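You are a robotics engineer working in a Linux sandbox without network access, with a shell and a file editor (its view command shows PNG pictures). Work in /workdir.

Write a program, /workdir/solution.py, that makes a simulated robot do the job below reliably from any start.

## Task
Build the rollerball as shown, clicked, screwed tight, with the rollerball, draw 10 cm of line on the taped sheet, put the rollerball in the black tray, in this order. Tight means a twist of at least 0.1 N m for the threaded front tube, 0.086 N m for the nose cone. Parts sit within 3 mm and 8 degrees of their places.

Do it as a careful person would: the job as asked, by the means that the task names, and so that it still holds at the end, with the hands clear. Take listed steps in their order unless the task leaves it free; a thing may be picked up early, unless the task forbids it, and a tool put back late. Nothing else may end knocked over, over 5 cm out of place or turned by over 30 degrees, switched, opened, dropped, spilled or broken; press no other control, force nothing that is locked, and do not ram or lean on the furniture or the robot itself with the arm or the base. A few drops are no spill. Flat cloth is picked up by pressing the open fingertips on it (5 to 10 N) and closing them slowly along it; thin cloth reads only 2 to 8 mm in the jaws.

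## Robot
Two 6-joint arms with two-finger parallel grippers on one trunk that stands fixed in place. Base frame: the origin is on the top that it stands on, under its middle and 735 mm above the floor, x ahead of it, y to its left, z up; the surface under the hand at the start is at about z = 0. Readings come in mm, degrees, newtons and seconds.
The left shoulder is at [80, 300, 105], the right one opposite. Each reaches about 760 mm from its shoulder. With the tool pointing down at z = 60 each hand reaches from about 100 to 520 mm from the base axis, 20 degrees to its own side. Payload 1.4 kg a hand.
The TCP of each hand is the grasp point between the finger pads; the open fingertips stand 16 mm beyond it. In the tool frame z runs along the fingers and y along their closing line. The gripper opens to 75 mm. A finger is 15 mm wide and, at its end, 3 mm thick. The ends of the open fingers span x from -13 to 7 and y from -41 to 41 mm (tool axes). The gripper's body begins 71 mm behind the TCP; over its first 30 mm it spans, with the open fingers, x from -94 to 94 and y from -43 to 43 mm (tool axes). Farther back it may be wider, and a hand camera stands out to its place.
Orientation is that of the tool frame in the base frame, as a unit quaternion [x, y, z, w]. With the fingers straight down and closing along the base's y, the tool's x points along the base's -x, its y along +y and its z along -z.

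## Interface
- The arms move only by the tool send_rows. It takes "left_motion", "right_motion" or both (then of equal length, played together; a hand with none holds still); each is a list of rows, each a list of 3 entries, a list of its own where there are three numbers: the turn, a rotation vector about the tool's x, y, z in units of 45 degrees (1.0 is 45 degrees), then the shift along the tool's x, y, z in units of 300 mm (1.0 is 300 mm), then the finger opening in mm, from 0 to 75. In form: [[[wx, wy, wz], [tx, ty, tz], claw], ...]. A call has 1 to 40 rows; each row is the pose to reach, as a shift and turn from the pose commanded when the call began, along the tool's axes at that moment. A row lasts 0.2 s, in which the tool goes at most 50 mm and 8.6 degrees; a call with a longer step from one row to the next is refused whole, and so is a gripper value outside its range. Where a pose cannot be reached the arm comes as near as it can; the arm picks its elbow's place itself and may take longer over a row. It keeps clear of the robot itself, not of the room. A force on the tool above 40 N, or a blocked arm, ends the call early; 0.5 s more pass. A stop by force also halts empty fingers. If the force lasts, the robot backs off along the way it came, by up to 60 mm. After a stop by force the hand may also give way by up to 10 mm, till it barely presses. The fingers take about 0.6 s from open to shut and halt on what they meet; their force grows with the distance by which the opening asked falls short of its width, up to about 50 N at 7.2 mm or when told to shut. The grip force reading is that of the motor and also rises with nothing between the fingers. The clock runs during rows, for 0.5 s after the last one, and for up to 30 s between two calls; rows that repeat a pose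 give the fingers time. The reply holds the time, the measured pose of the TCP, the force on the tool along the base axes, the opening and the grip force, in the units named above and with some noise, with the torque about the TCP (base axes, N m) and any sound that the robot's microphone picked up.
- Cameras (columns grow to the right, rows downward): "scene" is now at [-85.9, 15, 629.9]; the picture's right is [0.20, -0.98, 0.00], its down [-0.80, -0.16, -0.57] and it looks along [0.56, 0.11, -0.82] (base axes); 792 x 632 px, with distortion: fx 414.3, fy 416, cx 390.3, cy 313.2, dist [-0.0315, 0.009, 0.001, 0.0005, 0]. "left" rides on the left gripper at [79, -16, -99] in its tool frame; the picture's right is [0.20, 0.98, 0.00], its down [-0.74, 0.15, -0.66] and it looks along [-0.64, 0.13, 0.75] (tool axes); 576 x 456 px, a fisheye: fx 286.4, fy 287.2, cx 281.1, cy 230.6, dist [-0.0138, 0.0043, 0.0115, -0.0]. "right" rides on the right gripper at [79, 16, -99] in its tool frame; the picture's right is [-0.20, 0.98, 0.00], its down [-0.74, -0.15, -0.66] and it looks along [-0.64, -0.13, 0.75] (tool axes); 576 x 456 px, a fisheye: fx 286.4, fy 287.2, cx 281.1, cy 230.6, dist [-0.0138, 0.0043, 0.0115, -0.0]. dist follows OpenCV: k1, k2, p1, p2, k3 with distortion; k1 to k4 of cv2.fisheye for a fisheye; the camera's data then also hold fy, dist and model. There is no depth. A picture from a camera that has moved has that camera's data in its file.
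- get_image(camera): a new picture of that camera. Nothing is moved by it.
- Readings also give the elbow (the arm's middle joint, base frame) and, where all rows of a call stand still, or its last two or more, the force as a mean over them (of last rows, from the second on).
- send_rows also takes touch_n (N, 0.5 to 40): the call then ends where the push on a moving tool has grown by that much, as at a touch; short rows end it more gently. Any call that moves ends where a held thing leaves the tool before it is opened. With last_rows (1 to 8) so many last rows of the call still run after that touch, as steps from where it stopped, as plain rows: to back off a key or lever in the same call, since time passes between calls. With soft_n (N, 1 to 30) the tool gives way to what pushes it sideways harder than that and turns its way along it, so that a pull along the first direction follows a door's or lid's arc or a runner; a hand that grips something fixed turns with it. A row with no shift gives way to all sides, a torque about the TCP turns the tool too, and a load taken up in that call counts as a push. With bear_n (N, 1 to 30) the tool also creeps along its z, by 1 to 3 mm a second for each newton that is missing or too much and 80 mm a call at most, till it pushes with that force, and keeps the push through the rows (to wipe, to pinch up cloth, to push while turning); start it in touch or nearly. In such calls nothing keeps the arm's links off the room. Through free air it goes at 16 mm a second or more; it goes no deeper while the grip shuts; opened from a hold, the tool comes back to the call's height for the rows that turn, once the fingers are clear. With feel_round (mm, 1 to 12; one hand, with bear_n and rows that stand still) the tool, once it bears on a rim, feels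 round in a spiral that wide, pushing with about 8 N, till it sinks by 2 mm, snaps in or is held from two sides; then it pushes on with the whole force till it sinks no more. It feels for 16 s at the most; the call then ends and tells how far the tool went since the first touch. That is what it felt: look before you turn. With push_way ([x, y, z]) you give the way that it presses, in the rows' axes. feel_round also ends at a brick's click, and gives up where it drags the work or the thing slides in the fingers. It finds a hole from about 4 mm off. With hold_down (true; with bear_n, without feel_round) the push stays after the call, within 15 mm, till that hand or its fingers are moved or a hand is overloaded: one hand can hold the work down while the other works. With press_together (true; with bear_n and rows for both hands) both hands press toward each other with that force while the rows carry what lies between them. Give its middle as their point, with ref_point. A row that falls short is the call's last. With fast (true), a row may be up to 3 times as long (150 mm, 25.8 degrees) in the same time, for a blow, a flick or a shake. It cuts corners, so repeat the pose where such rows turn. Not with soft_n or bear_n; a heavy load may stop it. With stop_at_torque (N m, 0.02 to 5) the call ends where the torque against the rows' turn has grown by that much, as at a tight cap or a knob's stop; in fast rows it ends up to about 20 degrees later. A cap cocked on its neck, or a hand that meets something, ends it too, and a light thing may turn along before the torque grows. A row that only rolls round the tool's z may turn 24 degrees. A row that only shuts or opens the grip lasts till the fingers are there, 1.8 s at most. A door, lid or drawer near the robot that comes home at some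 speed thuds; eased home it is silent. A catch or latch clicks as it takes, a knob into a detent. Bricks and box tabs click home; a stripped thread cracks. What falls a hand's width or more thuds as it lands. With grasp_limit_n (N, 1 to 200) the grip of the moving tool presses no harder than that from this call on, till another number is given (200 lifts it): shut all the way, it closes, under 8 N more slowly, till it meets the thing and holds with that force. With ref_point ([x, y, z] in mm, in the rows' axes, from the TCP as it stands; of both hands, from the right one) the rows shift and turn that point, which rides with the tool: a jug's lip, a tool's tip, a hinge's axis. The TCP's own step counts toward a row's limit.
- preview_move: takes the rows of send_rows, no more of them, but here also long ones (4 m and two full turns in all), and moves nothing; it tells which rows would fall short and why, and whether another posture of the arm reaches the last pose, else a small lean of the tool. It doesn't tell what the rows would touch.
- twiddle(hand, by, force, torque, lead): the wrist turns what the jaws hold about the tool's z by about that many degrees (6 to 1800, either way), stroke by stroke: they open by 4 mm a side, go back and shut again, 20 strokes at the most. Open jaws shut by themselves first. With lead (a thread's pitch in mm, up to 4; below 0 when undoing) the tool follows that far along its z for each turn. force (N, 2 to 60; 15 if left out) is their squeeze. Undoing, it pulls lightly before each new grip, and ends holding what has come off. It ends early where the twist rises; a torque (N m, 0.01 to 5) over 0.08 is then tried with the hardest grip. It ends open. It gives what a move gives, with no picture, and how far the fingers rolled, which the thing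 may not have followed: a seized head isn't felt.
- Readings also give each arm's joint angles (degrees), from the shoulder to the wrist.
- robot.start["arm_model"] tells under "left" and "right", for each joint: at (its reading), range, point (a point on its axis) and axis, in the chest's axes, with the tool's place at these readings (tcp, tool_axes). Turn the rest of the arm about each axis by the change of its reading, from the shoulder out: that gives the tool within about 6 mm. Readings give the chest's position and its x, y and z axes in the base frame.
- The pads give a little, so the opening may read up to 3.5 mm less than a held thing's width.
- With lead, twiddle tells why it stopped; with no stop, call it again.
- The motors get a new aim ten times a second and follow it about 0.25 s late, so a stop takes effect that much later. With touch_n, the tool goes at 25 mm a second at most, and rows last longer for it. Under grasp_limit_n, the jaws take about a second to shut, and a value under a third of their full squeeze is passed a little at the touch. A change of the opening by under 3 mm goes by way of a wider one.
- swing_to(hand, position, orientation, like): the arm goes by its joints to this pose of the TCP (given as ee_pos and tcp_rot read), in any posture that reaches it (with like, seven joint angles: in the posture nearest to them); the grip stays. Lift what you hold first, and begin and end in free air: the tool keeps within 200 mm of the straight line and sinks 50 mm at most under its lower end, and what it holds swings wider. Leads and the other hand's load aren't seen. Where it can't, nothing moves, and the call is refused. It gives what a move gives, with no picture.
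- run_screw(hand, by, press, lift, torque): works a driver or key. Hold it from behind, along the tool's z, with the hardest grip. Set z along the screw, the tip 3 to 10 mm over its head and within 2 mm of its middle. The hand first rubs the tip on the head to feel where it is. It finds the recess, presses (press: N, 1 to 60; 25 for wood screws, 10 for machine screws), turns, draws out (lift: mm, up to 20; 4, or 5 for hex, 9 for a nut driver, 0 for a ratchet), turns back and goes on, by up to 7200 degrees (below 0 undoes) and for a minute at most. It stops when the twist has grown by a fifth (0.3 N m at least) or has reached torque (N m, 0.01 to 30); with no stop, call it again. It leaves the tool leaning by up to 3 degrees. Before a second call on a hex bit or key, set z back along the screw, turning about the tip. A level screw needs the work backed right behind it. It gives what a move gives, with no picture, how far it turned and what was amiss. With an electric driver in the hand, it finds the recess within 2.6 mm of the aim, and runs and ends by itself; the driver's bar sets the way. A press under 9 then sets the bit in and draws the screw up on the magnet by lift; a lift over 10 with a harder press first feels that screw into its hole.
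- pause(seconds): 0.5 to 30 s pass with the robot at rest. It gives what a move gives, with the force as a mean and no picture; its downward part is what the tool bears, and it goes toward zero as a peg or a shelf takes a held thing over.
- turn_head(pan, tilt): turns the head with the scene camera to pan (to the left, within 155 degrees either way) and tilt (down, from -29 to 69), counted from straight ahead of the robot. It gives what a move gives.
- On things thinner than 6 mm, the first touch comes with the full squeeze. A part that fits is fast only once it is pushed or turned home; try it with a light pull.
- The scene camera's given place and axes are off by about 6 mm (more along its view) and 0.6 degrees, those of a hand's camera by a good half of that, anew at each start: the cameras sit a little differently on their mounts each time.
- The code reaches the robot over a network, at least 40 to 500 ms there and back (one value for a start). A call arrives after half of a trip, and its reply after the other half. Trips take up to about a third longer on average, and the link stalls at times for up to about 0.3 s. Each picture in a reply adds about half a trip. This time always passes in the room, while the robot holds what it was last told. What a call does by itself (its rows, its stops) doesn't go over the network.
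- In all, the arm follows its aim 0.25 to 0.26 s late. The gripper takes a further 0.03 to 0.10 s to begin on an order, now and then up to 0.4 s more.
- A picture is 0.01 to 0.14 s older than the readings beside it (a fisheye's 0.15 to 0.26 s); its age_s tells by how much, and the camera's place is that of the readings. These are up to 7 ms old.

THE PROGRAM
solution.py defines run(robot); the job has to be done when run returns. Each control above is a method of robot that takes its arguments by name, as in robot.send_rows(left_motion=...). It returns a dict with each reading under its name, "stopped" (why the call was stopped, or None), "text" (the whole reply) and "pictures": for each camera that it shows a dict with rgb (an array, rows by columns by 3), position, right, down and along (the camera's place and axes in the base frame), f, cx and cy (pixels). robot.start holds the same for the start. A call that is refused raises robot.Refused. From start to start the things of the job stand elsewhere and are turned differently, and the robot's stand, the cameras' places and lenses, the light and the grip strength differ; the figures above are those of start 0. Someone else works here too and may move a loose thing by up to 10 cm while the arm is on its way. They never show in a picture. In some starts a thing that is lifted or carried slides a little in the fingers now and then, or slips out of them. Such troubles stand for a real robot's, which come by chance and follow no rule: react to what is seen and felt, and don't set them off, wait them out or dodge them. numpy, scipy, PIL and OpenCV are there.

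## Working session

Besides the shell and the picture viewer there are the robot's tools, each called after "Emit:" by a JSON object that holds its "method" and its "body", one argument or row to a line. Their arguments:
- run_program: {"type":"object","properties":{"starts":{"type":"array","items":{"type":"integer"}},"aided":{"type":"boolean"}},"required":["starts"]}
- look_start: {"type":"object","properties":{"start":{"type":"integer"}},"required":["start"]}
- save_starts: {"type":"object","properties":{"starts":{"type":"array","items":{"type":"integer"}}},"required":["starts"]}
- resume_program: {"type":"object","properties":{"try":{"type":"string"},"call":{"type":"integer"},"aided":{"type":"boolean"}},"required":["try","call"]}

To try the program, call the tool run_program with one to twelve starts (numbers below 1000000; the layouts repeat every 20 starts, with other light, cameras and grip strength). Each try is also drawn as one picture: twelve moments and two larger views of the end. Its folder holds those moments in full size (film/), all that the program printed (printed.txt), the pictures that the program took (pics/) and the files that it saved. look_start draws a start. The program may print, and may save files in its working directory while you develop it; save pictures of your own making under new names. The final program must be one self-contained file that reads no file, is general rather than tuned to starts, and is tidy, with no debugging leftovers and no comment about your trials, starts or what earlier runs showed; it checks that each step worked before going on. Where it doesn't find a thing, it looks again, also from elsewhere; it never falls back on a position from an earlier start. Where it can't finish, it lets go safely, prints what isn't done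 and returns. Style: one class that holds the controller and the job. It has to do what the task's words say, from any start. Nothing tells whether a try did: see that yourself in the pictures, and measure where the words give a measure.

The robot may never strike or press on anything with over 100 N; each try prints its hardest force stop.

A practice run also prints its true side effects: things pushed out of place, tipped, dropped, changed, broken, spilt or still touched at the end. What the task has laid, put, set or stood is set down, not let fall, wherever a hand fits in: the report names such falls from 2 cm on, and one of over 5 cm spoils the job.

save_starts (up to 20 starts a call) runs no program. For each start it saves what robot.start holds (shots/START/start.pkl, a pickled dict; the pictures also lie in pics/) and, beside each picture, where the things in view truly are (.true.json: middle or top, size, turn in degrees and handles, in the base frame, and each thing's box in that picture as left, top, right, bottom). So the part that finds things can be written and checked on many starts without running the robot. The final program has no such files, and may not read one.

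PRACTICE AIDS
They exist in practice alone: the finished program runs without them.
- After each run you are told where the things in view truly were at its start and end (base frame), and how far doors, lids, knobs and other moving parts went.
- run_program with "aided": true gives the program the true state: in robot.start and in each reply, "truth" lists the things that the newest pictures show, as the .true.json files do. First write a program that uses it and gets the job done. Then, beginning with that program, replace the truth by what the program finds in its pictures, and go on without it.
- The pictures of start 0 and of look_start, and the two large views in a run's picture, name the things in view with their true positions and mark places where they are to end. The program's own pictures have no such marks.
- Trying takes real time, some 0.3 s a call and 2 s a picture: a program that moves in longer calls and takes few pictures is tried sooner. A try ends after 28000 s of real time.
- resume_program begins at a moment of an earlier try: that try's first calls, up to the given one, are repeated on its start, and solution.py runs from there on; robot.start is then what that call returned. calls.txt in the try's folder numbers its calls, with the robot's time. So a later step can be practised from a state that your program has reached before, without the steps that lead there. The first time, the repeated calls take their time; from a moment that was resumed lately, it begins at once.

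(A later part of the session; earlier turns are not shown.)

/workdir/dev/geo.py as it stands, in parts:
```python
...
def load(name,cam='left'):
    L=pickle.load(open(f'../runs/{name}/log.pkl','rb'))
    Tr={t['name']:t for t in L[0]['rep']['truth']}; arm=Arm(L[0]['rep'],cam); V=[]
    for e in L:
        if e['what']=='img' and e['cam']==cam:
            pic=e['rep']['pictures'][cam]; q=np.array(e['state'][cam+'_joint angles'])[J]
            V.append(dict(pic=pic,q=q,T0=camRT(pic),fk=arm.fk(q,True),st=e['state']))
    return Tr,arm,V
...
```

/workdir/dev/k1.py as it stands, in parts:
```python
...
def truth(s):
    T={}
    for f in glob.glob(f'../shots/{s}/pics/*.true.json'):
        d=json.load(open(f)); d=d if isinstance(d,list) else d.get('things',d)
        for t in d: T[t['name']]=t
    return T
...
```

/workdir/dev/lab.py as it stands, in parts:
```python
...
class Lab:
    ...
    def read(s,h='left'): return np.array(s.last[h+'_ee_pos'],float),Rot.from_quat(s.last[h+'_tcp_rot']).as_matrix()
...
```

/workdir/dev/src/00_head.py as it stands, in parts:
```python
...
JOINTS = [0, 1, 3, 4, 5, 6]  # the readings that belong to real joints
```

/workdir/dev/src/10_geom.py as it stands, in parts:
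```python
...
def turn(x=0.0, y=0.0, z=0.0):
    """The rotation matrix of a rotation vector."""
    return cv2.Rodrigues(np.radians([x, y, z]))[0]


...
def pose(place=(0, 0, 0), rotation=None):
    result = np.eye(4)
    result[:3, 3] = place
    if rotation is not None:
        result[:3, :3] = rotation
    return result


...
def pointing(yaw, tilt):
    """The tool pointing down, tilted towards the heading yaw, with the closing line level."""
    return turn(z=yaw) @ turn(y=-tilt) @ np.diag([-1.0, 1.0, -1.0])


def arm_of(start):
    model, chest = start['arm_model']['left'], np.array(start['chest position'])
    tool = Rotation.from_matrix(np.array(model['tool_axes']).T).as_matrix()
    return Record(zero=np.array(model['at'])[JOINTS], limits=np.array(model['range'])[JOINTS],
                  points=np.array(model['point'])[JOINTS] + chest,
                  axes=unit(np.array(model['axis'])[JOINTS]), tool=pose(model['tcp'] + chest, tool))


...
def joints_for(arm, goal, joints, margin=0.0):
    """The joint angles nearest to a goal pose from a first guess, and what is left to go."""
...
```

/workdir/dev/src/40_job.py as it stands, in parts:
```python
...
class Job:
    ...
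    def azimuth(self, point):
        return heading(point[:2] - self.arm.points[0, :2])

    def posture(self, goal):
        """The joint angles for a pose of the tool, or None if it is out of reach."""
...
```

View /workdir/v/a.png

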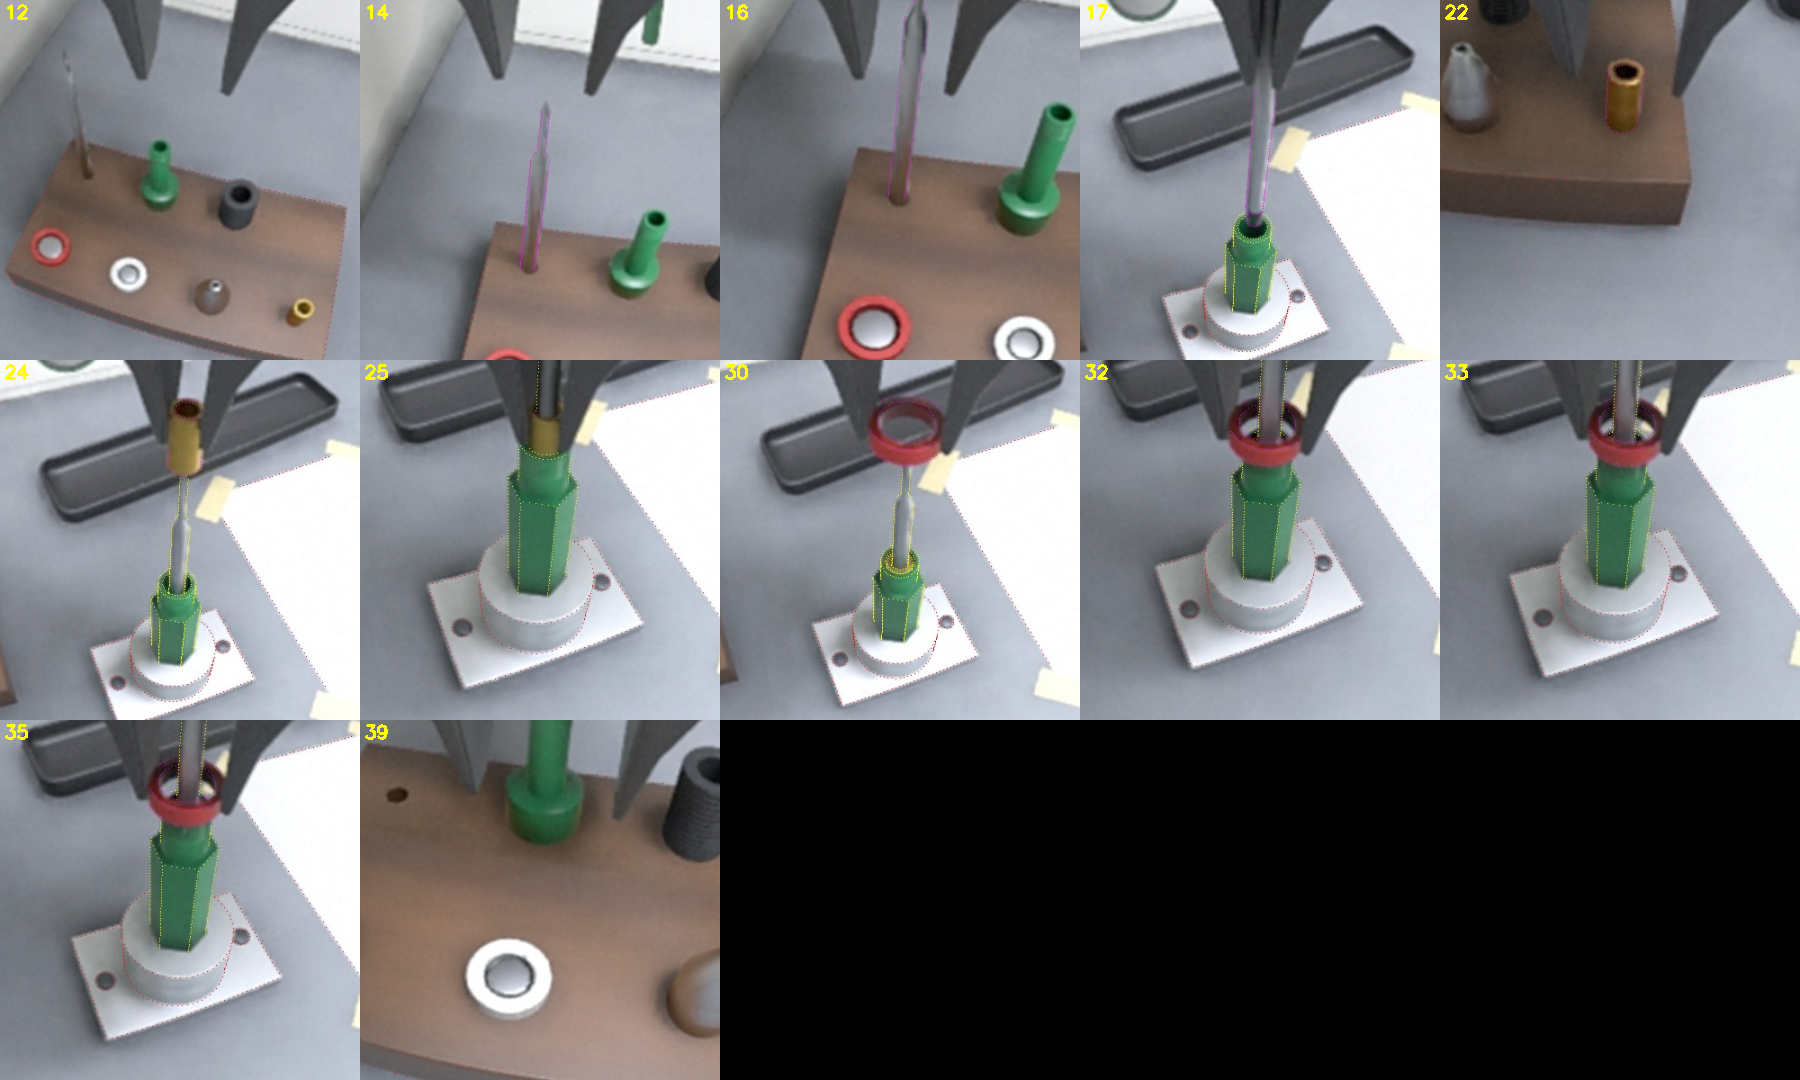

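```bash
cd /workdir/dev; cat > m1.py <<'E'
from eng import *
L=pickle.load(open(glob.glob(f'/workdir/runs/{sys.argv[1]}*')[0]+'/log.pkl','rb'))
st=L[0][2]; arm=arm_of(st)
def rd(r): return pose(r['left_ee_pos'],Rotation.from_quat(r['left_tcp_rot']).as_matrix())
q=np.array(st['left_joint angles'])[JOINTS]; prev=rd(st)
a,b=int(sys.argv[2]),int(sys.argv[3])
for i,(n,kw,r) in enumerate(L):
    if n!='send_rows': continue
    row=kw['left_motion'][-1]; step=pose(np.array(row[1])*300,turn(*np.array(row[0])*45))
    q1=np.array(r['left_joint angles'])[JOINTS]
    want=joints_for(arm,prev@step,q1)[0]
    if a<=i<b: print(i,len(kw['left_motion']),'want',(want-q).round(1),'got',(q1-q).round(1),'left mm',((prev@step)[:3,3]-rd(r)[:3,3]).round(1),{k:v for k,v in kw.items() if k!='left_motion'} or '','STOP' if r['stopped'] else '', r['time'])
    q=q1; prev=rd(r)
E
python3 m1.py 025 60 135 | sed 's/  */ /g'; python3 m1.py 025 186 205 | sed 's/  */ /g'
```

```text
60 2 want [ 0.1 0.7 -0.4 0.2 0.1 0. ] got [ 0. 0.6 -0.3 0.1 0. -0.4] left mm [-0. -0.2 0.2] 103.1
61 3 want [ 0. -0.1 0. -0.1 -0.1 0. ] got [ 0. 0. 0.1 -0.2 0. 0. ] left mm [-0.1 -0.2 0.4] {'grasp_limit_n': 200} 104.7
62 4 want [-0. -1.4 -4.7 6.1 -0.1 -0. ] got [ 0.1 -1.1 -4.6 5.9 0. 0.1] left mm [-0.8 0.5 1.4] 106.2
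63 6 want [ -0.1 1.3 -29.4 28. -0.1 -0. ] got [ -0.1 1.1 -29.3 27.9 -0.1 -0.1] left mm [ 0.1 -0.6 -0.2] 108.2
64 6 want [24.5 3.1 -4.4 1.4 0.1 -0.1] got [24.8 3.9 -5.5 2.1 -0.1 0.4] left mm [-0.2 2.4 -1.5] 110.2
65 2 want [-0.3 -1.3 3.5 -2.6 0.2 -0.5] got [-0.2 -1.5 3.8 -2.5 0.2 -0.3] left mm [ 1.1 -0.3 0.4] 111.4
66 2 want [-0.1 0.2 -0.3 -0.1 0. -0.2] got [-0.1 0.1 -0.1 -0.1 0. -0.1] left mm [ 0.4 -0.5 0.5] 112.6
67 2 want [ 0. 0.1 -0.2 0. 0. -0.1] got [ 0. 0. 0. -0.2 0. -0.5] left mm [-0.8 -0.1 0.4] 113.7
68 2 want [ 0. 0.1 -0.2 0.2 0. 0.4] got [ 0. 0.1 -0.3 0. 0. 0. ] left mm [-1.4 0.4 -0.4] 114.9
69 2 want [ 0. -0. 0.1 0.2 0. 0.4] got [-0.1 0.2 -0.2 0.6 0.1 0.4] left mm [-0.2 -1. -0.5] 116.1
70 2 want [ 0.1 -0.2 0.3 -0.4 -0.1 -0. ] got [-0.1 -0.2 0.4 -0.4 -0.2 0. ] left mm [-0.5 -0.5 0.6] 117.2
72 2 want [ 0.9 -0.3 0.5 -0.2 0.8 0.6] got [ 1.1 -0.3 0.5 -0.1 0.8 0.8] left mm [0.6 1. 0.1] 119.1
73 2 want [-0.2 0. 0. -0.1 -0. -0.2] got [-0.2 0. 0. -0.1 -0.1 -0.1] left mm [0.1 0.1 0. ] 120.3
75 2 want [-0. -0.8 3.1 -2.5 -0. -0. ] got [ 0. -1.3 3.6 -2.8 0. 0. ] left mm [ 0.7 -0.7 0.3] {'touch_n': 6} 122.4
76 2 want [-0. 0. 2.4 -2.1 -0. -0. ] got [ 0.1 -0.1 2.6 -2.2 0.1 0.1] left mm [0.4 0.2 0.8] {'touch_n': 6} 123.8
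77 2 want [-0.1 -0.3 2.6 -2.3 -0.1 -0.1] got [-0.2 -0.2 2.4 -2.1 -0.1 -0.1] left mm [-0.3 -0.1 -0.3] {'touch_n': 6} 125.1
78 2 want [ 0.1 -0.4 2.7 -2.4 -0. -0. ] got [ 0. -0.2 2.4 -2.1 0. -0.4] left mm [-0.6 -0.7 -0.6] {'touch_n': 6} 126.5
79 2 want [ 0.1 -0.4 2.6 -2.4 -0. 0.4] got [-0.1 -0.3 2.4 -2.4 -0.2 0. ] left mm [-1.1 0.2 -0.6] {'touch_n': 6} 127.8
80 2 want [ 0.2 -0.2 2.5 -2.1 0.2 0.4] got [ 0.2 -0.2 2.3 -1.9 0.1 0.6] left mm [ 0.4 0.5 -1.1] {'touch_n': 6} 129.2
81 2 want [-0. -0.1 2.3 -2.3 0.1 -0.2] got [-0.1 -0.2 2.4 -2.3 0. 0. ] left mm [0.6 0.2 0.6] {'touch_n': 6} 130.5
82 2 want [ 0.1 0.1 2.3 -2.4 0.1 -0.2] got [ 0.1 -0.1 2.4 -2.7 0.1 -0.3] left mm [-0.8 0.5 -0.4] {'touch_n': 6} 131.9
83 2 want [-0. 0.2 0.3 -0.2 -0. 0.1] got [-0.1 -0.1 0.1 -0.2 -0.2 0. ] left mm [-1.3 0.6 -2.3] {'touch_n': 6} STOP 133.2
84 2 want [0.1 0.3 0.2 0. 0.2 0.1] got [ 0. -0.1 0.1 -0.2 0. 0. ] left mm [-1.4 0.9 -2.5] {'touch_n': 6} STOP 134.4
86 3 want [-0. 0. -0. -0. 0. -0.1] got [0. 0. 0. 0. 0. 0.] left mm [-0.1 0.1 -0.1] {'grasp_limit_n': 200} 136.7
87 4 want [ -0.1 2.1 -20.2 18. -0.1 -0.1] got [ 0.1 1.6 -19.6 17.8 0. 0. ] left mm [ 2. -0.6 0.5] 138.3
88 9 want [-54.9 4.3 -4.3 5.3 -4.1 -21.6] got [-54.6 4.1 -4.4 5.5 -3.7 -21.3] left mm [ 0.4 0.4 -0.6] 140.9
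89 6 want [ -0.3 -0.2 31.9 -31.7 -0.4 -0.3] got [ 0. -0.1 31.7 -31.4 -0.2 -0.1] left mm [-0.5 1. -0.7] 142.9
91 2 want [-0.2 0.8 1.7 -2.7 -0.1 -0.1] got [-0.5 0.7 1.7 -2.8 -0.5 -0.3] left mm [-0.5 -0.7 -0.1] 144.7
93 2 want [ 0.1 0.6 1.5 -1.9 0.4 -0.1] got [ 0. 0.3 1.4 -1.6 0.1 0. ] left mm [ 0.4 0.7 -1.2] 146.6
94 2 want [ 0.1 0.3 0.1 -0.3 0.3 -0.1] got [ 0.3 0.1 0. -0.1 0.3 0.3] left mm [ 0.2 1.1 -0.9] 147.7
95 2 want [-0.2 0.2 0.1 -0.2 0. -0.4] got [-0.1 0.2 -0.1 0.2 0. 0. ] left mm [ 0.4 0.5 -0.8] 148.9
96 2 want [-0.1 -0. 0.2 -0.4 0. -0.4] got [ 0. -0.2 0.2 -0.2 0.1 -0.1] left mm [ 0.4 0.8 -0.3] 150.1
97 2 want [-0.1 0.2 -0. -0.2 -0.1 -0.3] got [0. 0.1 0. 0. 0. 0. ] left mm [0.4 0.7 0.1] 151.2
98 2 want [-0.1 0.1 -0. -0.2 -0.1 -0.3] got [-0.1 0. 0. 0. -0.1 0. ] left mm [0.5 0.4 0.1] 152.4
99 3 want [-0. 0.1 -0.1 -0.1 -0. -0. ] got [-0.2 0. 0. -0.3 0.3 -0.3] left mm [-0.4 -2.1 -0.2] {'grasp_limit_n': 200} 153.9
100 4 want [ 0. -1.6 -4.4 5.9 -0. -0. ] got [-0.1 -1. -3.8 4.5 0. -0.5] left mm [-2.3 -2. 4.9] 155.5
101 6 want [ -0. 0.5 -31.6 31.1 -0. -0. ] got [ 0. 0. -31.3 31.1 0. -0.1] left mm [ 1.5 0.5 -0.6] 157.5
102 8 want [54.9 0.5 0.6 -0.7 3.4 22.1] got [54.7 0.3 0.7 -0.7 3.1 21.4] left mm [-0. -0.5 -0.4] 159.8
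103 2 want [ 0.2 -0.2 2.2 -1.8 0.3 0.7] got [ 0.2 -0.2 2. -1.4 0.2 0.7] left mm [ 0.9 -0.1 -0.8] 161.0
104 2 want [-0. -0. 0.2 -0.4 0.1 0. ] got [ 0. 0.2 0. -0.3 0. 0. ] left mm [-0.1 0.4 0.3] 162.2
105 2 want [-0. -0.2 0.2 -0.1 0.1 0. ] got [ 0. -0.1 0.1 -0.2 0.1 0. ] left mm [-0.5 0.4 0.3] 163.3
106 2 want [-0. -0.1 0.1 0.1 -0. 0. ] got [ 0. -0.2 0.3 0. 0. 0. ] left mm [ 0.3 -0.5 0.2] 164.5
107 2 want [-0. 0.1 -0.2 0.1 -0. 0. ] got [-0.3 -0.1 0. -0.2 -0.2 0.1] left mm [-0.5 -0.2 0.4] 165.7
108 2 want [ 0.3 0.2 -0.2 0.3 0.2 -0.1] got [ 0.4 0.2 -0.2 0.3 0.2 0. ] left mm [ 0.2 0.3 -0.1] 166.8
110 2 want [ 0. -0.4 0.7 -0.5 -0.2 -0.2] got [ 0. -0.6 0.8 -0.5 -0.2 0. ] left mm [ 0.3 -0.4 0.1] 168.7
111 2 want [ 0. 0.2 -0.1 -0. -0. -0.2] got [ 0. 0.2 -0.2 0. 0. -0.3] left mm [-0.6 -0.3 0.1] 169.9
112 2 want [ 0. -0. 0.1 -0. -0. 0.1] got [0.1 0. 0. 0. 0. 0. ] left mm [-0.3 0.1 0.1] 171.0
114 3 want [-0.2 -0.2 7.2 -6.1 -0.1 0.2] got [ 0. -0.7 7.4 -6.2 0.1 0.4] left mm [ 0.8 0.3 -1.2] {'touch_n': 6} 173.9
115 3 want [-0.2 0.1 6.7 -6.4 -0.2 -0.2] got [-0.4 0.2 6.6 -6.4 -0.3 -0.2] left mm [-0.5 0. 0.1] {'touch_n': 6} 176.1
116 2 want [ 0.2 -0.1 1.1 -1. 0.1 -0. ] got [ 0. 0. 1. -0.9 0. -0.3] left mm [-0.4 -0.5 0.1] {'touch_n': 6} 177.2
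117 2 want [ 0.2 -0. 0.5 -0.5 0.1 0.3] got [ 0.2 0.1 0.4 -0.5 0. 0. ] left mm [-0.4 0.4 -0.1] 178.3
118 2 want [-0. -0.1 0.1 -0. 0.1 0.3] got [ 0.1 -0.1 0.1 0. 0.1 0.5] left mm [0.5 0.6 0.1] 179.5
119 2 want [-0.1 -0. 0. -0. -0. -0.2] got [-0.3 -0.1 0. 0. 0. -0.1] left mm [-0. -0.4 0.2] 180.7
120 2 want [ 0.2 0.1 0. -0. -0. -0.1] got [ 0.3 -0.2 0.3 -0.2 0.1 -0.2] left mm [ 0.5 -0.2 0.3] 181.9
121 2 want [-0.1 0.3 -0.3 0.2 -0.1 0.1] got [ 0. 0.3 -0.3 0.1 0. 0. ] left mm [-0.2 0.2 0.1] 183.0
123 2 want [ 0.2 -3.7 3.2 -3.2 0.1 0.2] got [-0.1 -3.3 2.7 -2.7 -0.1 0. ] left mm [-1.2 -0.7 0. ] 184.9
124 2 want [ 0.3 -0.4 0.5 -0.5 0.2 0.2] got [ 0.4 -0.9 0.8 -0.5 0.2 0.4] left mm [ 1.2 -0.5 -0.4] 186.1
125 2 want [-0.1 0.5 -0.3 0. 0. -0.2] got [ 0. 0.4 -0.3 -0.1 0.1 -0.2] left mm [-0.3 0.3 -0.4] 187.2
126 2 want [-0.1 0.1 -0. 0.1 -0.1 0. ] got [0. 0. 0. 0. 0. 0.] left mm [-0.2 0.4 -0.4] 188.3
127 2 want [-0.1 0.1 -0. 0.1 -0.1 0. ] got [ 0. 0.4 -0.3 0.6 -0.1 0.4] left mm [ 0.4 -0. 0. ] 189.5
128 2 want [-0.1 -0.3 0.3 -0.5 0. -0.4] got [0. 0. 0. 0. 0.1 0. ] left mm [0.4 0.1 0. ] 190.7
130 2 want [-0.3 -0.2 0.1 -0.2 -0.3 -0.5] got [-0.2 -0.6 0.5 -0.6 -0.1 -0.5] left mm [ 0.4 -0.1 0.7] 192.5
131 2 want [-0.1 0.4 -0.4 0.4 -0.2 0. ] got [-0.2 0.6 -0.7 0.4 -0.2 0. ] left mm [-1.1 0.6 -0.1] 193.7
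132 2 want [ 0.1 -0.2 0.3 -0. 0. 0. ] got [ 0. -0.1 0.1 0. 0. -0.1] left mm [-0.6 0.3 0. ] 194.8
133 2 want [ 0.1 -0.1 0.2 -0. 0. 0.1] got [-0.1 -0.2 0.3 0. 0. -0.1] left mm [-0. -1. 0.2] 196.1
134 2 want [ 0.2 0.1 -0.1 -0. 0. 0.2] got [ 0.2 0. -0.2 0.1 0. 0.1] left mm [-0. -0.2 -0.6] 197.5
186 2 want [ 0.1 0.1 -0.1 -0.1 0.1 0. ] got [ 0.4 -0.1 0.1 -0.2 0.3 0.2] left mm [0.4 0.4 0. ] 263.0
187 2 want [-0.3 0.2 -0.2 0.1 -0.2 -0.2] got [-0.5 0.4 -0.4 0.2 -0.4 -0.2] left mm [-0.8 -0. -0.3] 264.2
188 2 want [ 0.2 -0.2 0.2 -0.1 0.2 0. ] got [0.1 0. 0. 0. 0.1 0. ] left mm [-0.6 0.3 -0.3] 265.4
189 2 want [ 0.1 -0.2 0.2 -0.1 0.1 0. ] got [ 0.1 -0.3 0.2 0. 0. 0. ] left mm [ 0.4 -0. -0.4] 266.5
191 2 want [-0.1 0.3 -0.1 0.1 0.1 -0. ] got [-0.2 0. 0. 0. 0. -0.1] left mm [ 0.1 -0.2 -0.3] 268.5
193 2 want [-0. -0.2 2.6 -2.3 0.1 0.1] got [ 0.1 -0.6 3. -2.1 0.3 0.1] left mm [ 2.1 -1.5 0.4] {'touch_n': 6} 270.7
194 2 want [-0.1 -0. 2.4 -2.5 -0.2 0. ] got [-0.3 0.1 2.3 -2.7 -0.4 -0.1] left mm [-1.2 0.1 0.6] {'touch_n': 6} 272.0
195 2 want [ 0.2 -0.5 2.8 -2.2 0.2 0.1] got [ 0.1 -0.3 2.6 -2.2 0. 0.1] left mm [-0.7 0.7 -0.1] {'touch_n': 6} 273.4
196 2 want [ 0.1 -0.4 2.7 -2.3 0.2 0. ] got [ 0.5 -0.3 2.5 -2. 0.7 0.3] left mm [ 0.4 0.2 -0.1] {'touch_n': 6} 274.8
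197 2 want [-0.4 -0.3 2.5 -2.5 -0.5 -0.3] got [-0.3 -0.3 2.5 -2.4 -0.3 -0.1] left mm [ 0.2 -0. -0.5] {'touch_n': 6} 276.2
198 2 want [-0.1 -0. 2.2 -2.2 -0.2 -0.2] got [-0.5 -0.1 2.3 -2.2 -0.6 -0.2] left mm [ 0. -0.6 0.1] {'touch_n': 6} 277.5
199 2 want [ 0.4 0.1 2.2 -2.3 0.4 0. ] got [ 0.4 0. 2.3 -2.5 0.2 -0.1] left mm [-0.1 0.5 -0. ] {'touch_n': 6} 278.8
200 2 want [-0. 0.2 1.2 -1.2 0.2 0.1] got [-0.1 0.2 0.9 -0.8 0. 0. ] left mm [ 0.2 0.2 -1.2] {'touch_n': 6} STOP 280.3
201 2 want [ 0.1 -0. 0.3 -0.4 0.2 0.1] got [0. 0.1 0. 0. 0. 0. ] left mm [-0.1 -0. -1. ] {'touch_n': 6} 281.5
202 2 want [ 0.1 -0.1 0.3 -0.4 0.2 0.1] got [ 0. -0.3 0.2 -0.1 0. 0. ] left mm [ 0.4 0.1 -1.2] {'touch_n': 6} STOP 282.7
203 2 want [ 0.1 0.2 0.1 -0.3 0.2 0.1] got [-0.1 0. 0. -0.1 0. 0. ] left mm [ 0.1 -0.2 -1. ] {'touch_n': 6} 283.9
204 2 want [ 0.2 0.2 0.1 -0.2 0.2 0.1] got [ 0.1 -0.1 0. 0. 0. 0. ] left mm [ 0.5 0.1 -1.2] {'touch_n': 6} STOP 285.0
```

```bash
cd /workdir/dev; python3 - <<'E'
import pickle,numpy as np
L=pickle.load(open('/workdir/runs/025_start17/log.pkl','rb'))
for i in list(range(205,222))+list(range(243,254)):
    n,kw,r=L[i]
    if n=='send_rows': print(i,len(kw['left_motion']),round(kw['left_motion'][-1][0][2]*45,1),np.round(np.array(kw['left_motion'][-1][1])*300,1),'J6',r['left_joint angles'][6],'t',r['time'],'gap',r['left_finger_gap'],'M',r['left_moment'],'F',r['left_contact_force'],r['stopped'])
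print(L[248][2]['text'])
E
```

```text
206 3 0 [0 0 0] J6 1.2 t 287.4 gap 34.8 M [0.01, 0.0, -0.03] F [0.4, -0.3, -0.2] None
207 3 -0.1 [-2.9 -0.8 -1.1] J6 1.4 t 288.8 gap 34.8 M [-0.01, 0.0, 0.02] F [-2.1, 2.1, -1.0] None
208 5 -103.6 [0 0 0] J6 95.0 t 290.5 gap 34.8 M [-0.04, -0.02, -0.06] F [1.2, 0.4, -1.0] None
209 3 0 [0 0 0] J6 95.3 t 292.6 gap 20.0 M [0.02, 0.01, 0.03] F [0.1, -0.7, 0.3] None
210 27 210.0 [0 0 0] J6 -94.6 t 299.2 gap 20.0 M [0.0, -0.02, 0.03] F [2.9, -1.6, 0.3] None
211 3 0 [0 0 0] J6 -94.5 t 300.8 gap 34.8 M [-0.01, -0.02, 0.02] F [1.0, -1.4, 1.3] None
212 2 -0.0 [ 0.6 -0.5  1.5] J6 -94.8 t 301.9 gap 34.8 M [0.0, -0.01, 0.05] F [-0.1, 0.6, 1.4] None
213 2 0.1 [ 0.7 -0.6 -0.2] J6 -94.9 t 303.1 gap 34.8 M [0.02, 0.01, 0.01] F [0.8, -0.5, 1.2] None
214 9 -199.9 [0 0 0] J6 84.2 t 305.6 gap 34.8 M [-0.03, 0.02, -0.05] F [1.0, -0.7, 0.3] None
215 3 0 [0 0 0] J6 84.4 t 307.8 gap 20.0 M [0.05, -0.01, -0.02] F [-1.5, 0.1, 0.2] None
216 27 210.0 [0 0 0] J6 -105.8 t 314.7 gap 20.0 M [-0.05, -0.06, 0.05] F [1.6, -1.6, 0.0] None
217 3 0 [0 0 0] J6 -106.0 t 316.2 gap 34.0 M [0.0, -0.03, -0.01] F [0.4, -0.4, -0.5] None
218 10 -211.0 [0 0 0] J6 85.2 t 319.0 gap 34.0 M [-0.02, 0.05, -0.01] F [3.5, -2.8, 1.0] None
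219 3 0 [0 0 0] J6 85.4 t 321.2 gap 20.2 M [0.03, 0.04, 0.01] F [-0.8, 0.1, -0.5] None
220 27 210.0 [0 0 0] J6 -104.1 t 327.8 gap 20.0 M [-0.04, -0.06, 0.02] F [0.5, -0.8, 0.1] None
221 3 0 [0 0 0] J6 -104.5 t 329.4 gap 35.1 M [0.03, -0.06, 0.06] F [-1.3, 0.3, -0.8] None
243 2 -0.3 [-0.3  0.7  0.7] J6 -105.1 t 380.7 gap 34.8 M [0.0, 0.03, -0.01] F [0.1, 0.6, 1.0] None
244 10 -210.1 [0 0 0] J6 85.4 t 383.5 gap 34.8 M [0.08, -0.02, -0.02] F [1.8, -2.2, 0.9] None
245 3 0 [0 0 0] J6 85.5 t 385.7 gap 19.7 M [0.02, 0.01, 0.01] F [-1.1, -1.2, -1.2] None
246 27 210.0 [0 0 0] J6 -100.3 t 392.7 gap 19.7 M [0.01, -0.02, -0.03] F [-1.8, 1.1, -1.2] stopped in row 27 (left hand): the torque grew by the amount asked; the commanded pose is now the measured one
247 3 0 [0 0 0] J6 -100.3 t 394.0 gap 19.2 M [0.0, -0.01, 0.01] F [-0.2, 0.2, 1.3] None
248 11 20.0 [0 0 0] J6 -116.2 t 399.4 gap 19.2 M [-0.04, 0.06, 0.24] F [1.7, -0.6, 0.2] None
249 11 20.0 [0 0 0] J6 -116.4 t 400.6 gap 19.2 M [-0.11, 0.1, 0.22] F [3.0, 0.4, -0.1] None
250 11 20.0 [0 0 0] J6 -116.1 t 401.7 gap 19.2 M [-0.21, 0.09, 0.22] F [2.6, 3.2, -0.3] None
251 3 0 [0 0 0] J6 -117.1 t 403.3 gap 34.3 M [0.02, -0.07, 0.03] F [0.0, 0.5, -1.7] None
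252 4 -0.1 [ -0.9  -3.2 -87.7] J6 -117.0 t 404.9 gap 34.3 M [-0.04, 0.02, 0.01] F [-0.2, 0.1, -0.5] None
253 23 -137.3 [ 105.1 -101.    -3.6] J6 -18.7 t 410.3 gap 34.3 M [0.0, -0.05, -0.01] F [-1.1, 0.3, -1.2] None
time: 399.4
left_ee_pos: [269.4, 162.8, 107.9]
left_tcp_rot: [0.982, 0.186, -0.003, -0.006]
left_contact_force: [1.7, -0.6, 0.2]
left_moment: [-0.04, 0.06, 0.24]
left_finger_gap: 19.2
left_gripper_force: 59.0
left_joint angles: [42.4, -9.0, 0.0, 116.7, 72.9, 90.1, -116.2]
left_elbow: [44.0, 314.0, 366.0]
left hand out of reach, approached as far as the arm can: row 11 (row 11: joint 6 at its end (1 is at the shoulder); short by 2.0 mm and 3.0 degrees)
right_ee_pos: [399.8, -298.2, 130.6]
right_tcp_rot: [0.001, 1.0, 0.002, 0.003]
right_contact_force: [0.4, 0.0, -0.7]
right_moment: [0.02, 0.0, 0.0]
right_finger_gap: 75.1
right_gripper_force: 0.1
right_joint angles: [0.2, 24.9, 0.0, 72.8, 81.9, 89.8, 0.3]
right_elbow: [190.9, -300.0, 345.0]
left joints allow a turn about the tool's z of: [0.0, -250.0]
chest position: [-0.1, 0.0, 105.1]
chest axes: [[1.0, 0.0, 0.0], [0.0, 1.0, 0.0], [0.0, 0.0, 1.0]]
head pan, tilt: [11.3, 48.0]
```

```bash
cd /workdir/dev; python3 m1.py 025 253 256 | sed 's/  */ /g'; python3 m1.py 025 1 24 | sed 's/  */ /g'; python3 - <<'E'
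import pickle,numpy as np
L=pickle.load(open('/workdir/runs/025_start17/log.pkl','rb'))
for i in (208,210,214): print(L[i][1]['left_motion'][-1],L[i][2]['text'].split('left_elbow')[1].split('right_ee')[0], L[i-1][2]['left_tcp_rot'],L[i][2]['left_tcp_rot'],[l for l in L[i][2]['text'].split('\n') if 'allow' in l])
E
```

```text
253 23 want [-39.6 16.2 -16.9 -3.1 -2. 98.1] got [-39.5 15.9 -16.9 -2.9 -1.8 98.3] left mm [ 1.2 0.1 -1.4] 410.3
254 5 want [-7.3 3.2 -3. -0.7 -0.6 17.6] got [-7.5 3.4 -3.2 -0.7 -0.9 17.3] left mm [-1. -0.4 -0. ] 412.1
255 5 want [ 0.2 -1.5 28.6 -27.2 0.3 0.3] got [ -0.3 -1.8 29.1 -27.4 0. -0.1] left mm [ 1.3 -2. 0.9] 413.8
1 4 want [-0.1 -7.4 -5.3 2.9 -0.1 -0.1] got [ 0. -7. -5.9 3.1 0. -0.2] left mm [-1.7 0.1 0.1] 1.6
2 8 want [ 41.5 -17.2 20.2 -1.1 0.2 -0.2] got [ 42. -17.4 20.4 -1.2 0.4 0.6] left mm [ 1.9 1.6 -0.1] 4.0
4 4 want [ 6.4 19.8 -12.9 -3.4 -1. -0.7] got [ 6.4 19.7 -12.8 -3.4 -0.8 -0.5] left mm [-0. -0.4 -0.4] 7.5
6 13 want [ 4.3 0.2 9.4 -4.8 -0.2 -70.2] got [ 4.2 0.1 9.9 -5.1 -0.3 -70.3] left mm [-0.3 -0.6 1.5] 11.9
8 6 want [13.6 5.5 -0.1 2.7 24.2 0.5] got [13.6 5.3 -0.2 2.8 24. 0.1] left mm [ 0. 0.3 -0.7] 15.2
10 23 want [-18. -3.8 -5.6 2.6 -20.7 122.1] got [-17.9 -3.8 -5.2 2.4 -20.2 122.1] left mm [ 0.1 -1. 2.1] 22.1
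11 4 want [-2.6 -0.5 -1.1 0.6 -3.3 16.7] got [-2.5 -0.5 -1.4 0.7 -3.1 16.9] left mm [-0.6 0.5 -0.6] 23.7
13 7 want [ 6.9 -49.3 41.4 -12.1 22.3 -20.1] got [ 7.3 -49.7 41.6 -11.6 22. -19.3] left mm [ 3.2 -0.2 0.3] 27.6
15 8 want [-29.3 28.5 -22.5 13.5 -22.4 12.7] got [-29.3 29. -23.5 13.9 -22.2 12.7] left mm [-2.7 0.4 -2. ] 31.8
17 23 want [ 10.6 0.1 0.5 -0.1 0. -75.1] got [ 10.5 -0.2 1. -0.5 -0.2 -75. ] left mm [ 0.3 -0.2 1.2] 39.2
18 15 want [ 6.9 0.3 -0.2 0.3 0.2 -47.8] got [ 7.1 0.3 -0.4 0.5 0.2 -47.7] left mm [ 0.4 0.6 -0.9] 43.0
20 12 want [-8.6 5.1 -5.6 0.4 0.2 60.4] got [-8.5 5.1 -5.5 0.4 0.1 60.3] left mm [ 0.4 -0.1 0.4] 48.4
22 3 want [-0.4 -8.7 -1.1 -2.2 -0. 1.2] got [-0.5 -8.9 -0.6 -2.6 -0.1 1. ] left mm [-0.5 -0.4 1.6] 52.2
[[0, 0, np.float64(-2.302222222222222)], [0, 0, 0], 34.6] : [57.0, 300.9, 368.0]
 [0.274, 0.962, -0.001, -0.009] [-0.586, 0.81, 0.006, -0.007] ["left joints allow a turn about the tool's z of: [230.0, -20.0]"]
[[0, 0, 4.666666666666667], [0, 0, 0], 0.0] : [58.2, 302.1, 368.1]
 [-0.588, 0.809, 0.006, -0.008] [0.932, 0.361, -0.006, -0.008] ["left joints allow a turn about the tool's z of: [20.0, -230.0]"]
[[0, 0, np.float64(-4.442222222222222)], [0, 0, 0], 34.6] : [61.9, 299.0, 368.0]
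 [0.933, 0.361, -0.008, -0.003] [-0.512, 0.859, 0.004, -0.009] ["left joints allow a turn about the tool's z of: [220.0, -30.0]"]
```

```bash
cd /workdir/dev; cat > r1.py <<'E'
from eng import *
from k1 import truth
ns={}; exec(''.join(open(f).read() for f in sorted(glob.glob('src/*.py'))),ns)
class Rb: start=pickle.load(open('../shots/0/start.pkl','rb'))
job=ns['Job'](Rb)
def q(p,R,g=(0,0,8)):
    j=job.posture(pose(p,R)@pose(-np.array(g))); return None if j is None else j.round().astype(int).tolist()
def ok(*a): return int(q(*a) is not None)
if __name__=='__main__':
  for s in (0,4,6,7,19):
    T=truth(s); B=np.r_[T['rollerball']['centre'][:2],0]; S=B+[20,-135,0]; az=job.azimuth(S)
    print('barrel',B,'az',round(job.azimuth(B)),'sheet az',round(az))
    for yaw in (0,-60,-120,60): print('  pull',yaw,[[ok(B+turn(z=yaw)@[-b,0,z],pointing(yaw,t)) for b,z in((50,150),(50,75),(0,62),(0,130))] for t in (45,55,65)],q(B+[0,0,62],pointing(yaw,55)))
    for d in (-110,-90,-70,-45,0,45,70,90): print('  lay',d,[ok(S+[0,0,z],pointing(az+d,t)) for t,z in((-35,130),(-35,11),(30,11),(30,100))],'draw',[[ok(S+[x,0,z],pointing(az+d,t)) for x,z in((-65,100),(65,100),(-65,130),(65,130))] for t in(-55,-45,-35)])
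  for s in range(20):
    T=truth(s); t=T['tray']; C=np.r_[t['top'][:2],14]; y=(t['yaw']+180)%180-180
    print(s,C,y,[[[ok(C+turn(z=yy)@[-23.5+sh,0,z],turn(z=yy)@turn(x=r)@pointing(0,30)) for z in(0,90)] for sh,r in((0,0),(-30 if yy==y else 30,0),(0,10 if yy==y else -10))] for yy in (y,y+180)])
E
python3 r1.py | sed 's/, /,/g'
```

```text
barrel [270. 160.   0.] az -34 sheet az -50
  pull 0 [[1,1,1,1],[1,1,1,1],[1,1,1,1]] [57,-32,152,21,133,41]
  pull -60 [[1,1,1,1],[1,1,1,1],[1,1,1,1]] [14,-37,156,17,54,-30]
  pull -120 [[0,0,1,0],[0,0,0,0],[0,0,0,0]] None
  pull 60 [[0,0,0,0],[0,0,0,0],[0,0,0,0]] None
  lay -110 [1,1,0,0] draw [[1,1,1,1],[1,1,1,1],[1,1,1,1]]
  lay -90 [0,1,1,1] draw [[0,1,0,0],[0,1,0,1],[1,1,0,1]]
  lay -70 [0,1,1,1] draw [[0,0,0,0],[0,0,0,0],[0,0,0,0]]
  lay -45 [0,0,1,1] draw [[0,0,0,0],[0,0,0,0],[0,0,0,0]]
  lay 0 [0,0,1,1] draw [[0,0,0,0],[0,0,0,0],[0,0,0,0]]
  lay 45 [0,0,1,1] draw [[0,0,0,0],[0,0,0,0],[0,0,0,0]]
  lay 70 [0,1,1,1] draw [[0,0,0,0],[0,0,0,0],[1,0,0,0]]
  lay 90 [0,1,1,1] draw [[1,0,1,0],[1,0,1,0],[1,0,1,0]]
barrel [270. 210.   0.] az -23 sheet az -44
  pull 0 [[1,1,1,1],[1,1,1,1],[1,1,1,1]] [44,-47,159,23,125,29]
  pull -60 [[1,1,1,1],[1,1,1,1],[1,1,1,1]] [-4,-35,153,31,42,-50]
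  pull -120 [[0,0,0,0],[0,0,0,0],[0,0,0,0]] None
  pull 60 [[0,0,1,0],[0,0,0,0],[0,0,0,0]] None
  lay -110 [1,1,0,0] draw [[1,1,1,1],[1,1,1,1],[1,1,1,1]]
  lay -90 [1,1,1,1] draw [[0,1,0,0],[0,1,0,1],[1,1,0,1]]
  lay -70 [0,1,1,1] draw [[0,0,0,0],[0,0,0,0],[0,0,0,0]]
  lay -45 [0,0,1,1] draw [[0,0,0,0],[0,0,0,0],[0,0,0,0]]
  lay 0 [0,0,1,1] draw [[0,0,0,0],[0,0,0,0],[0,0,0,0]]
  lay 45 [0,0,1,1] draw [[0,0,0,0],[0,0,0,0],[0,0,0,0]]
  lay 70 [0,1,1,1] draw [[0,0,0,0],[0,0,0,0],[1,0,0,0]]
  lay 90 [1,1,1,1] draw [[1,0,1,0],[1,0,1,0],[1,0,1,0]]
barrel [270. 110.   0.] az -42 sheet az -55
  pull 0 [[1,1,1,1],[1,1,1,1],[1,1,1,1]] [64,-18,144,22,137,50]
  pull -60 [[1,1,1,1],[1,1,1,1],[1,1,1,1]] [30,-32,155,6,66,-18]
  pull -120 [[0,1,1,1],[0,0,1,1],[0,0,0,0]] [18,11,115,70,37,-110]
  pull 60 [[0,0,0,0],[0,0,0,0],[0,0,0,0]] None
  lay -110 [1,1,0,0] draw [[1,1,1,1],[1,1,1,1],[1,1,1,1]]
  lay -90 [0,1,1,1] draw [[0,0,0,0],[0,1,0,0],[0,1,0,0]]
  lay -70 [0,0,1,1] draw [[0,0,0,0],[0,0,0,0],[0,0,0,0]]
  lay -45 [0,0,1,1] draw [[0,0,0,0],[0,0,0,0],[0,0,0,0]]
  lay 0 [0,0,1,1] draw [[0,0,0,0],[0,0,0,0],[0,0,0,0]]
  lay 45 [0,0,1,1] draw [[0,0,0,0],[0,0,0,0],[0,0,0,0]]
  lay 70 [0,0,1,1] draw [[0,0,0,0],[0,0,0,0],[0,0,0,0]]
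  lay 90 [0,1,1,1] draw [[1,0,1,0],[1,0,1,0],[1,0,1,0]]
barrel [220. 110.   0.] az -50 sheet az -61
  pull 0 [[1,1,1,1],[1,1,1,1],[0,1,1,1]] [77,-19,142,39,143,69]
  pull -60 [[1,1,1,1],[1,1,1,1],[1,1,1,1]] [41,-47,161,13,75,-11]
  pull -120 [[0,1,1,1],[0,0,1,1],[0,0,0,0]] [22,0,127,65,36,-104]
  pull 60 [[0,0,0,0],[0,0,0,0],[0,0,0,0]] None
  lay -110 [1,1,0,0] draw [[1,1,1,1],[1,1,1,1],[1,1,1,1]]
  lay -90 [0,1,1,1] draw [[0,1,0,0],[0,1,0,1],[0,1,0,1]]
  lay -70 [0,1,1,1] draw [[0,0,0,0],[0,0,0,0],[0,0,0,0]]
  lay -45 [0,0,1,1] draw [[0,0,0,0],[0,0,0,0],[0,0,0,0]]
  lay 0 [0,0,1,1] draw [[0,0,0,0],[0,0,0,0],[0,0,0,0]]
  lay 45 [0,0,1,1] draw [[0,0,0,0],[0,0,0,0],[0,0,0,0]]
  lay 70 [0,1,1,1] draw [[0,0,0,0],[0,0,0,0],[0,0,0,0]]
  lay 90 [0,1,1,1] draw [[1,0,1,0],[1,0,1,0],[1,0,1,0]]
barrel [270. 360.   0.] az 16 sheet az -18
  pull 0 [[1,1,1,1],[1,1,1,1],[1,1,1,1]] [-33,-56,161,24,64,-20]
  pull -60 [[0,0,1,1],[0,0,0,0],[0,0,0,0]] None
  pull -120 [[0,0,0,0],[0,0,0,0],[0,0,0,0]] None
  pull 60 [[1,1,1,1],[1,1,1,1],[0,0,1,1]] [16,-30,149,41,142,66]
  lay -110 [1,1,0,0] draw [[1,1,0,1],[1,1,1,1],[1,1,1,1]]
  lay -90 [1,1,1,1] draw [[0,1,0,0],[1,1,0,1],[1,1,0,1]]
  lay -70 [0,1,1,1] draw [[0,0,0,0],[0,0,0,0],[1,0,0,0]]
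  lay -45 [0,1,1,1] draw [[0,0,0,0],[0,0,0,0],[0,0,0,0]]
  lay 0 [0,1,1,1] draw [[0,0,0,0],[0,0,0,0],[0,0,0,0]]
  lay 45 [0,1,1,1] draw [[0,0,0,0],[0,0,0,0],[0,0,0,0]]
  lay 70 [0,1,1,1] draw [[0,0,0,0],[0,0,0,0],[1,0,0,0]]
  lay 90 [1,1,1,1] draw [[1,0,0,0],[1,1,0,0],[1,1,1,1]]
0 [421.  91.  14.] -92.0 [[[1,1],[1,1],[1,1]],[[0,0],[0,0],[0,0]]]
1 [430.  85.  14.] -82.0 [[[1,1],[1,1],[1,1]],[[0,0],[0,0],[0,0]]]
2 [435. 188.  14.] -79.0 [[[1,1],[1,1],[1,1]],[[0,0],[0,0],[0,0]]]
3 [453. 102.  14.] -89.0 [[[1,1],[1,1],[1,1]],[[0,0],[0,0],[0,0]]]
4 [441. 240.  14.] -104.0 [[[1,0],[1,0],[1,1]],[[1,1],[1,1],[1,1]]]
5 [381. 246.  14.] -86.0 [[[1,1],[1,1],[1,1]],[[0,0],[1,1],[0,0]]]
6 [470. -32.  14.] -92.0 [[[1,1],[1,1],[1,1]],[[0,0],[0,0],[0,0]]]
7 [413.  -5.  14.] -96.0 [[[1,1],[1,1],[1,1]],[[0,0],[0,0],[0,0]]]
8 [399.  48.  14.] -85.0 [[[1,1],[1,1],[1,1]],[[0,0],[0,0],[0,0]]]
9 [427.  71.  14.] -84.0 [[[1,1],[1,1],[1,1]],[[0,0],[0,0],[0,0]]]
10 [479. 116.  14.] -97.0 [[[1,1],[1,1],[1,1]],[[0,0],[0,0],[0,0]]]
11 [447. 148.  14.] -90.0 [[[1,1],[1,1],[1,1]],[[0,0],[0,0],[0,0]]]
12 [422.   8.  14.] -90.0 [[[1,1],[1,1],[1,1]],[[0,0],[0,0],[0,0]]]
13 [372.  58.  14.] -91.0 [[[1,1],[1,1],[1,1]],[[0,0],[0,0],[0,0]]]
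14 [452. 132.  14.] -88.0 [[[1,1],[1,1],[1,1]],[[0,0],[0,0],[0,0]]]
15 [441. 127.  14.] -83.0 [[[1,1],[1,1],[1,1]],[[0,0],[0,0],[0,0]]]
16 [450.   8.  14.] -88.0 [[[1,1],[1,1],[1,1]],[[0,0],[0,0],[0,0]]]
17 [425.  72.  14.] -83.0 [[[1,1],[1,1],[1,1]],[[0,0],[0,0],[0,0]]]
18 [456. 161.  14.] -79.0 [[[1,1],[1,1],[1,1]],[[0,0],[0,0],[0,0]]]
19 [458. 268.  14.] -88.0 [[[1,1],[1,1],[1,1]],[[1,0],[1,0],[1,1]]]
```

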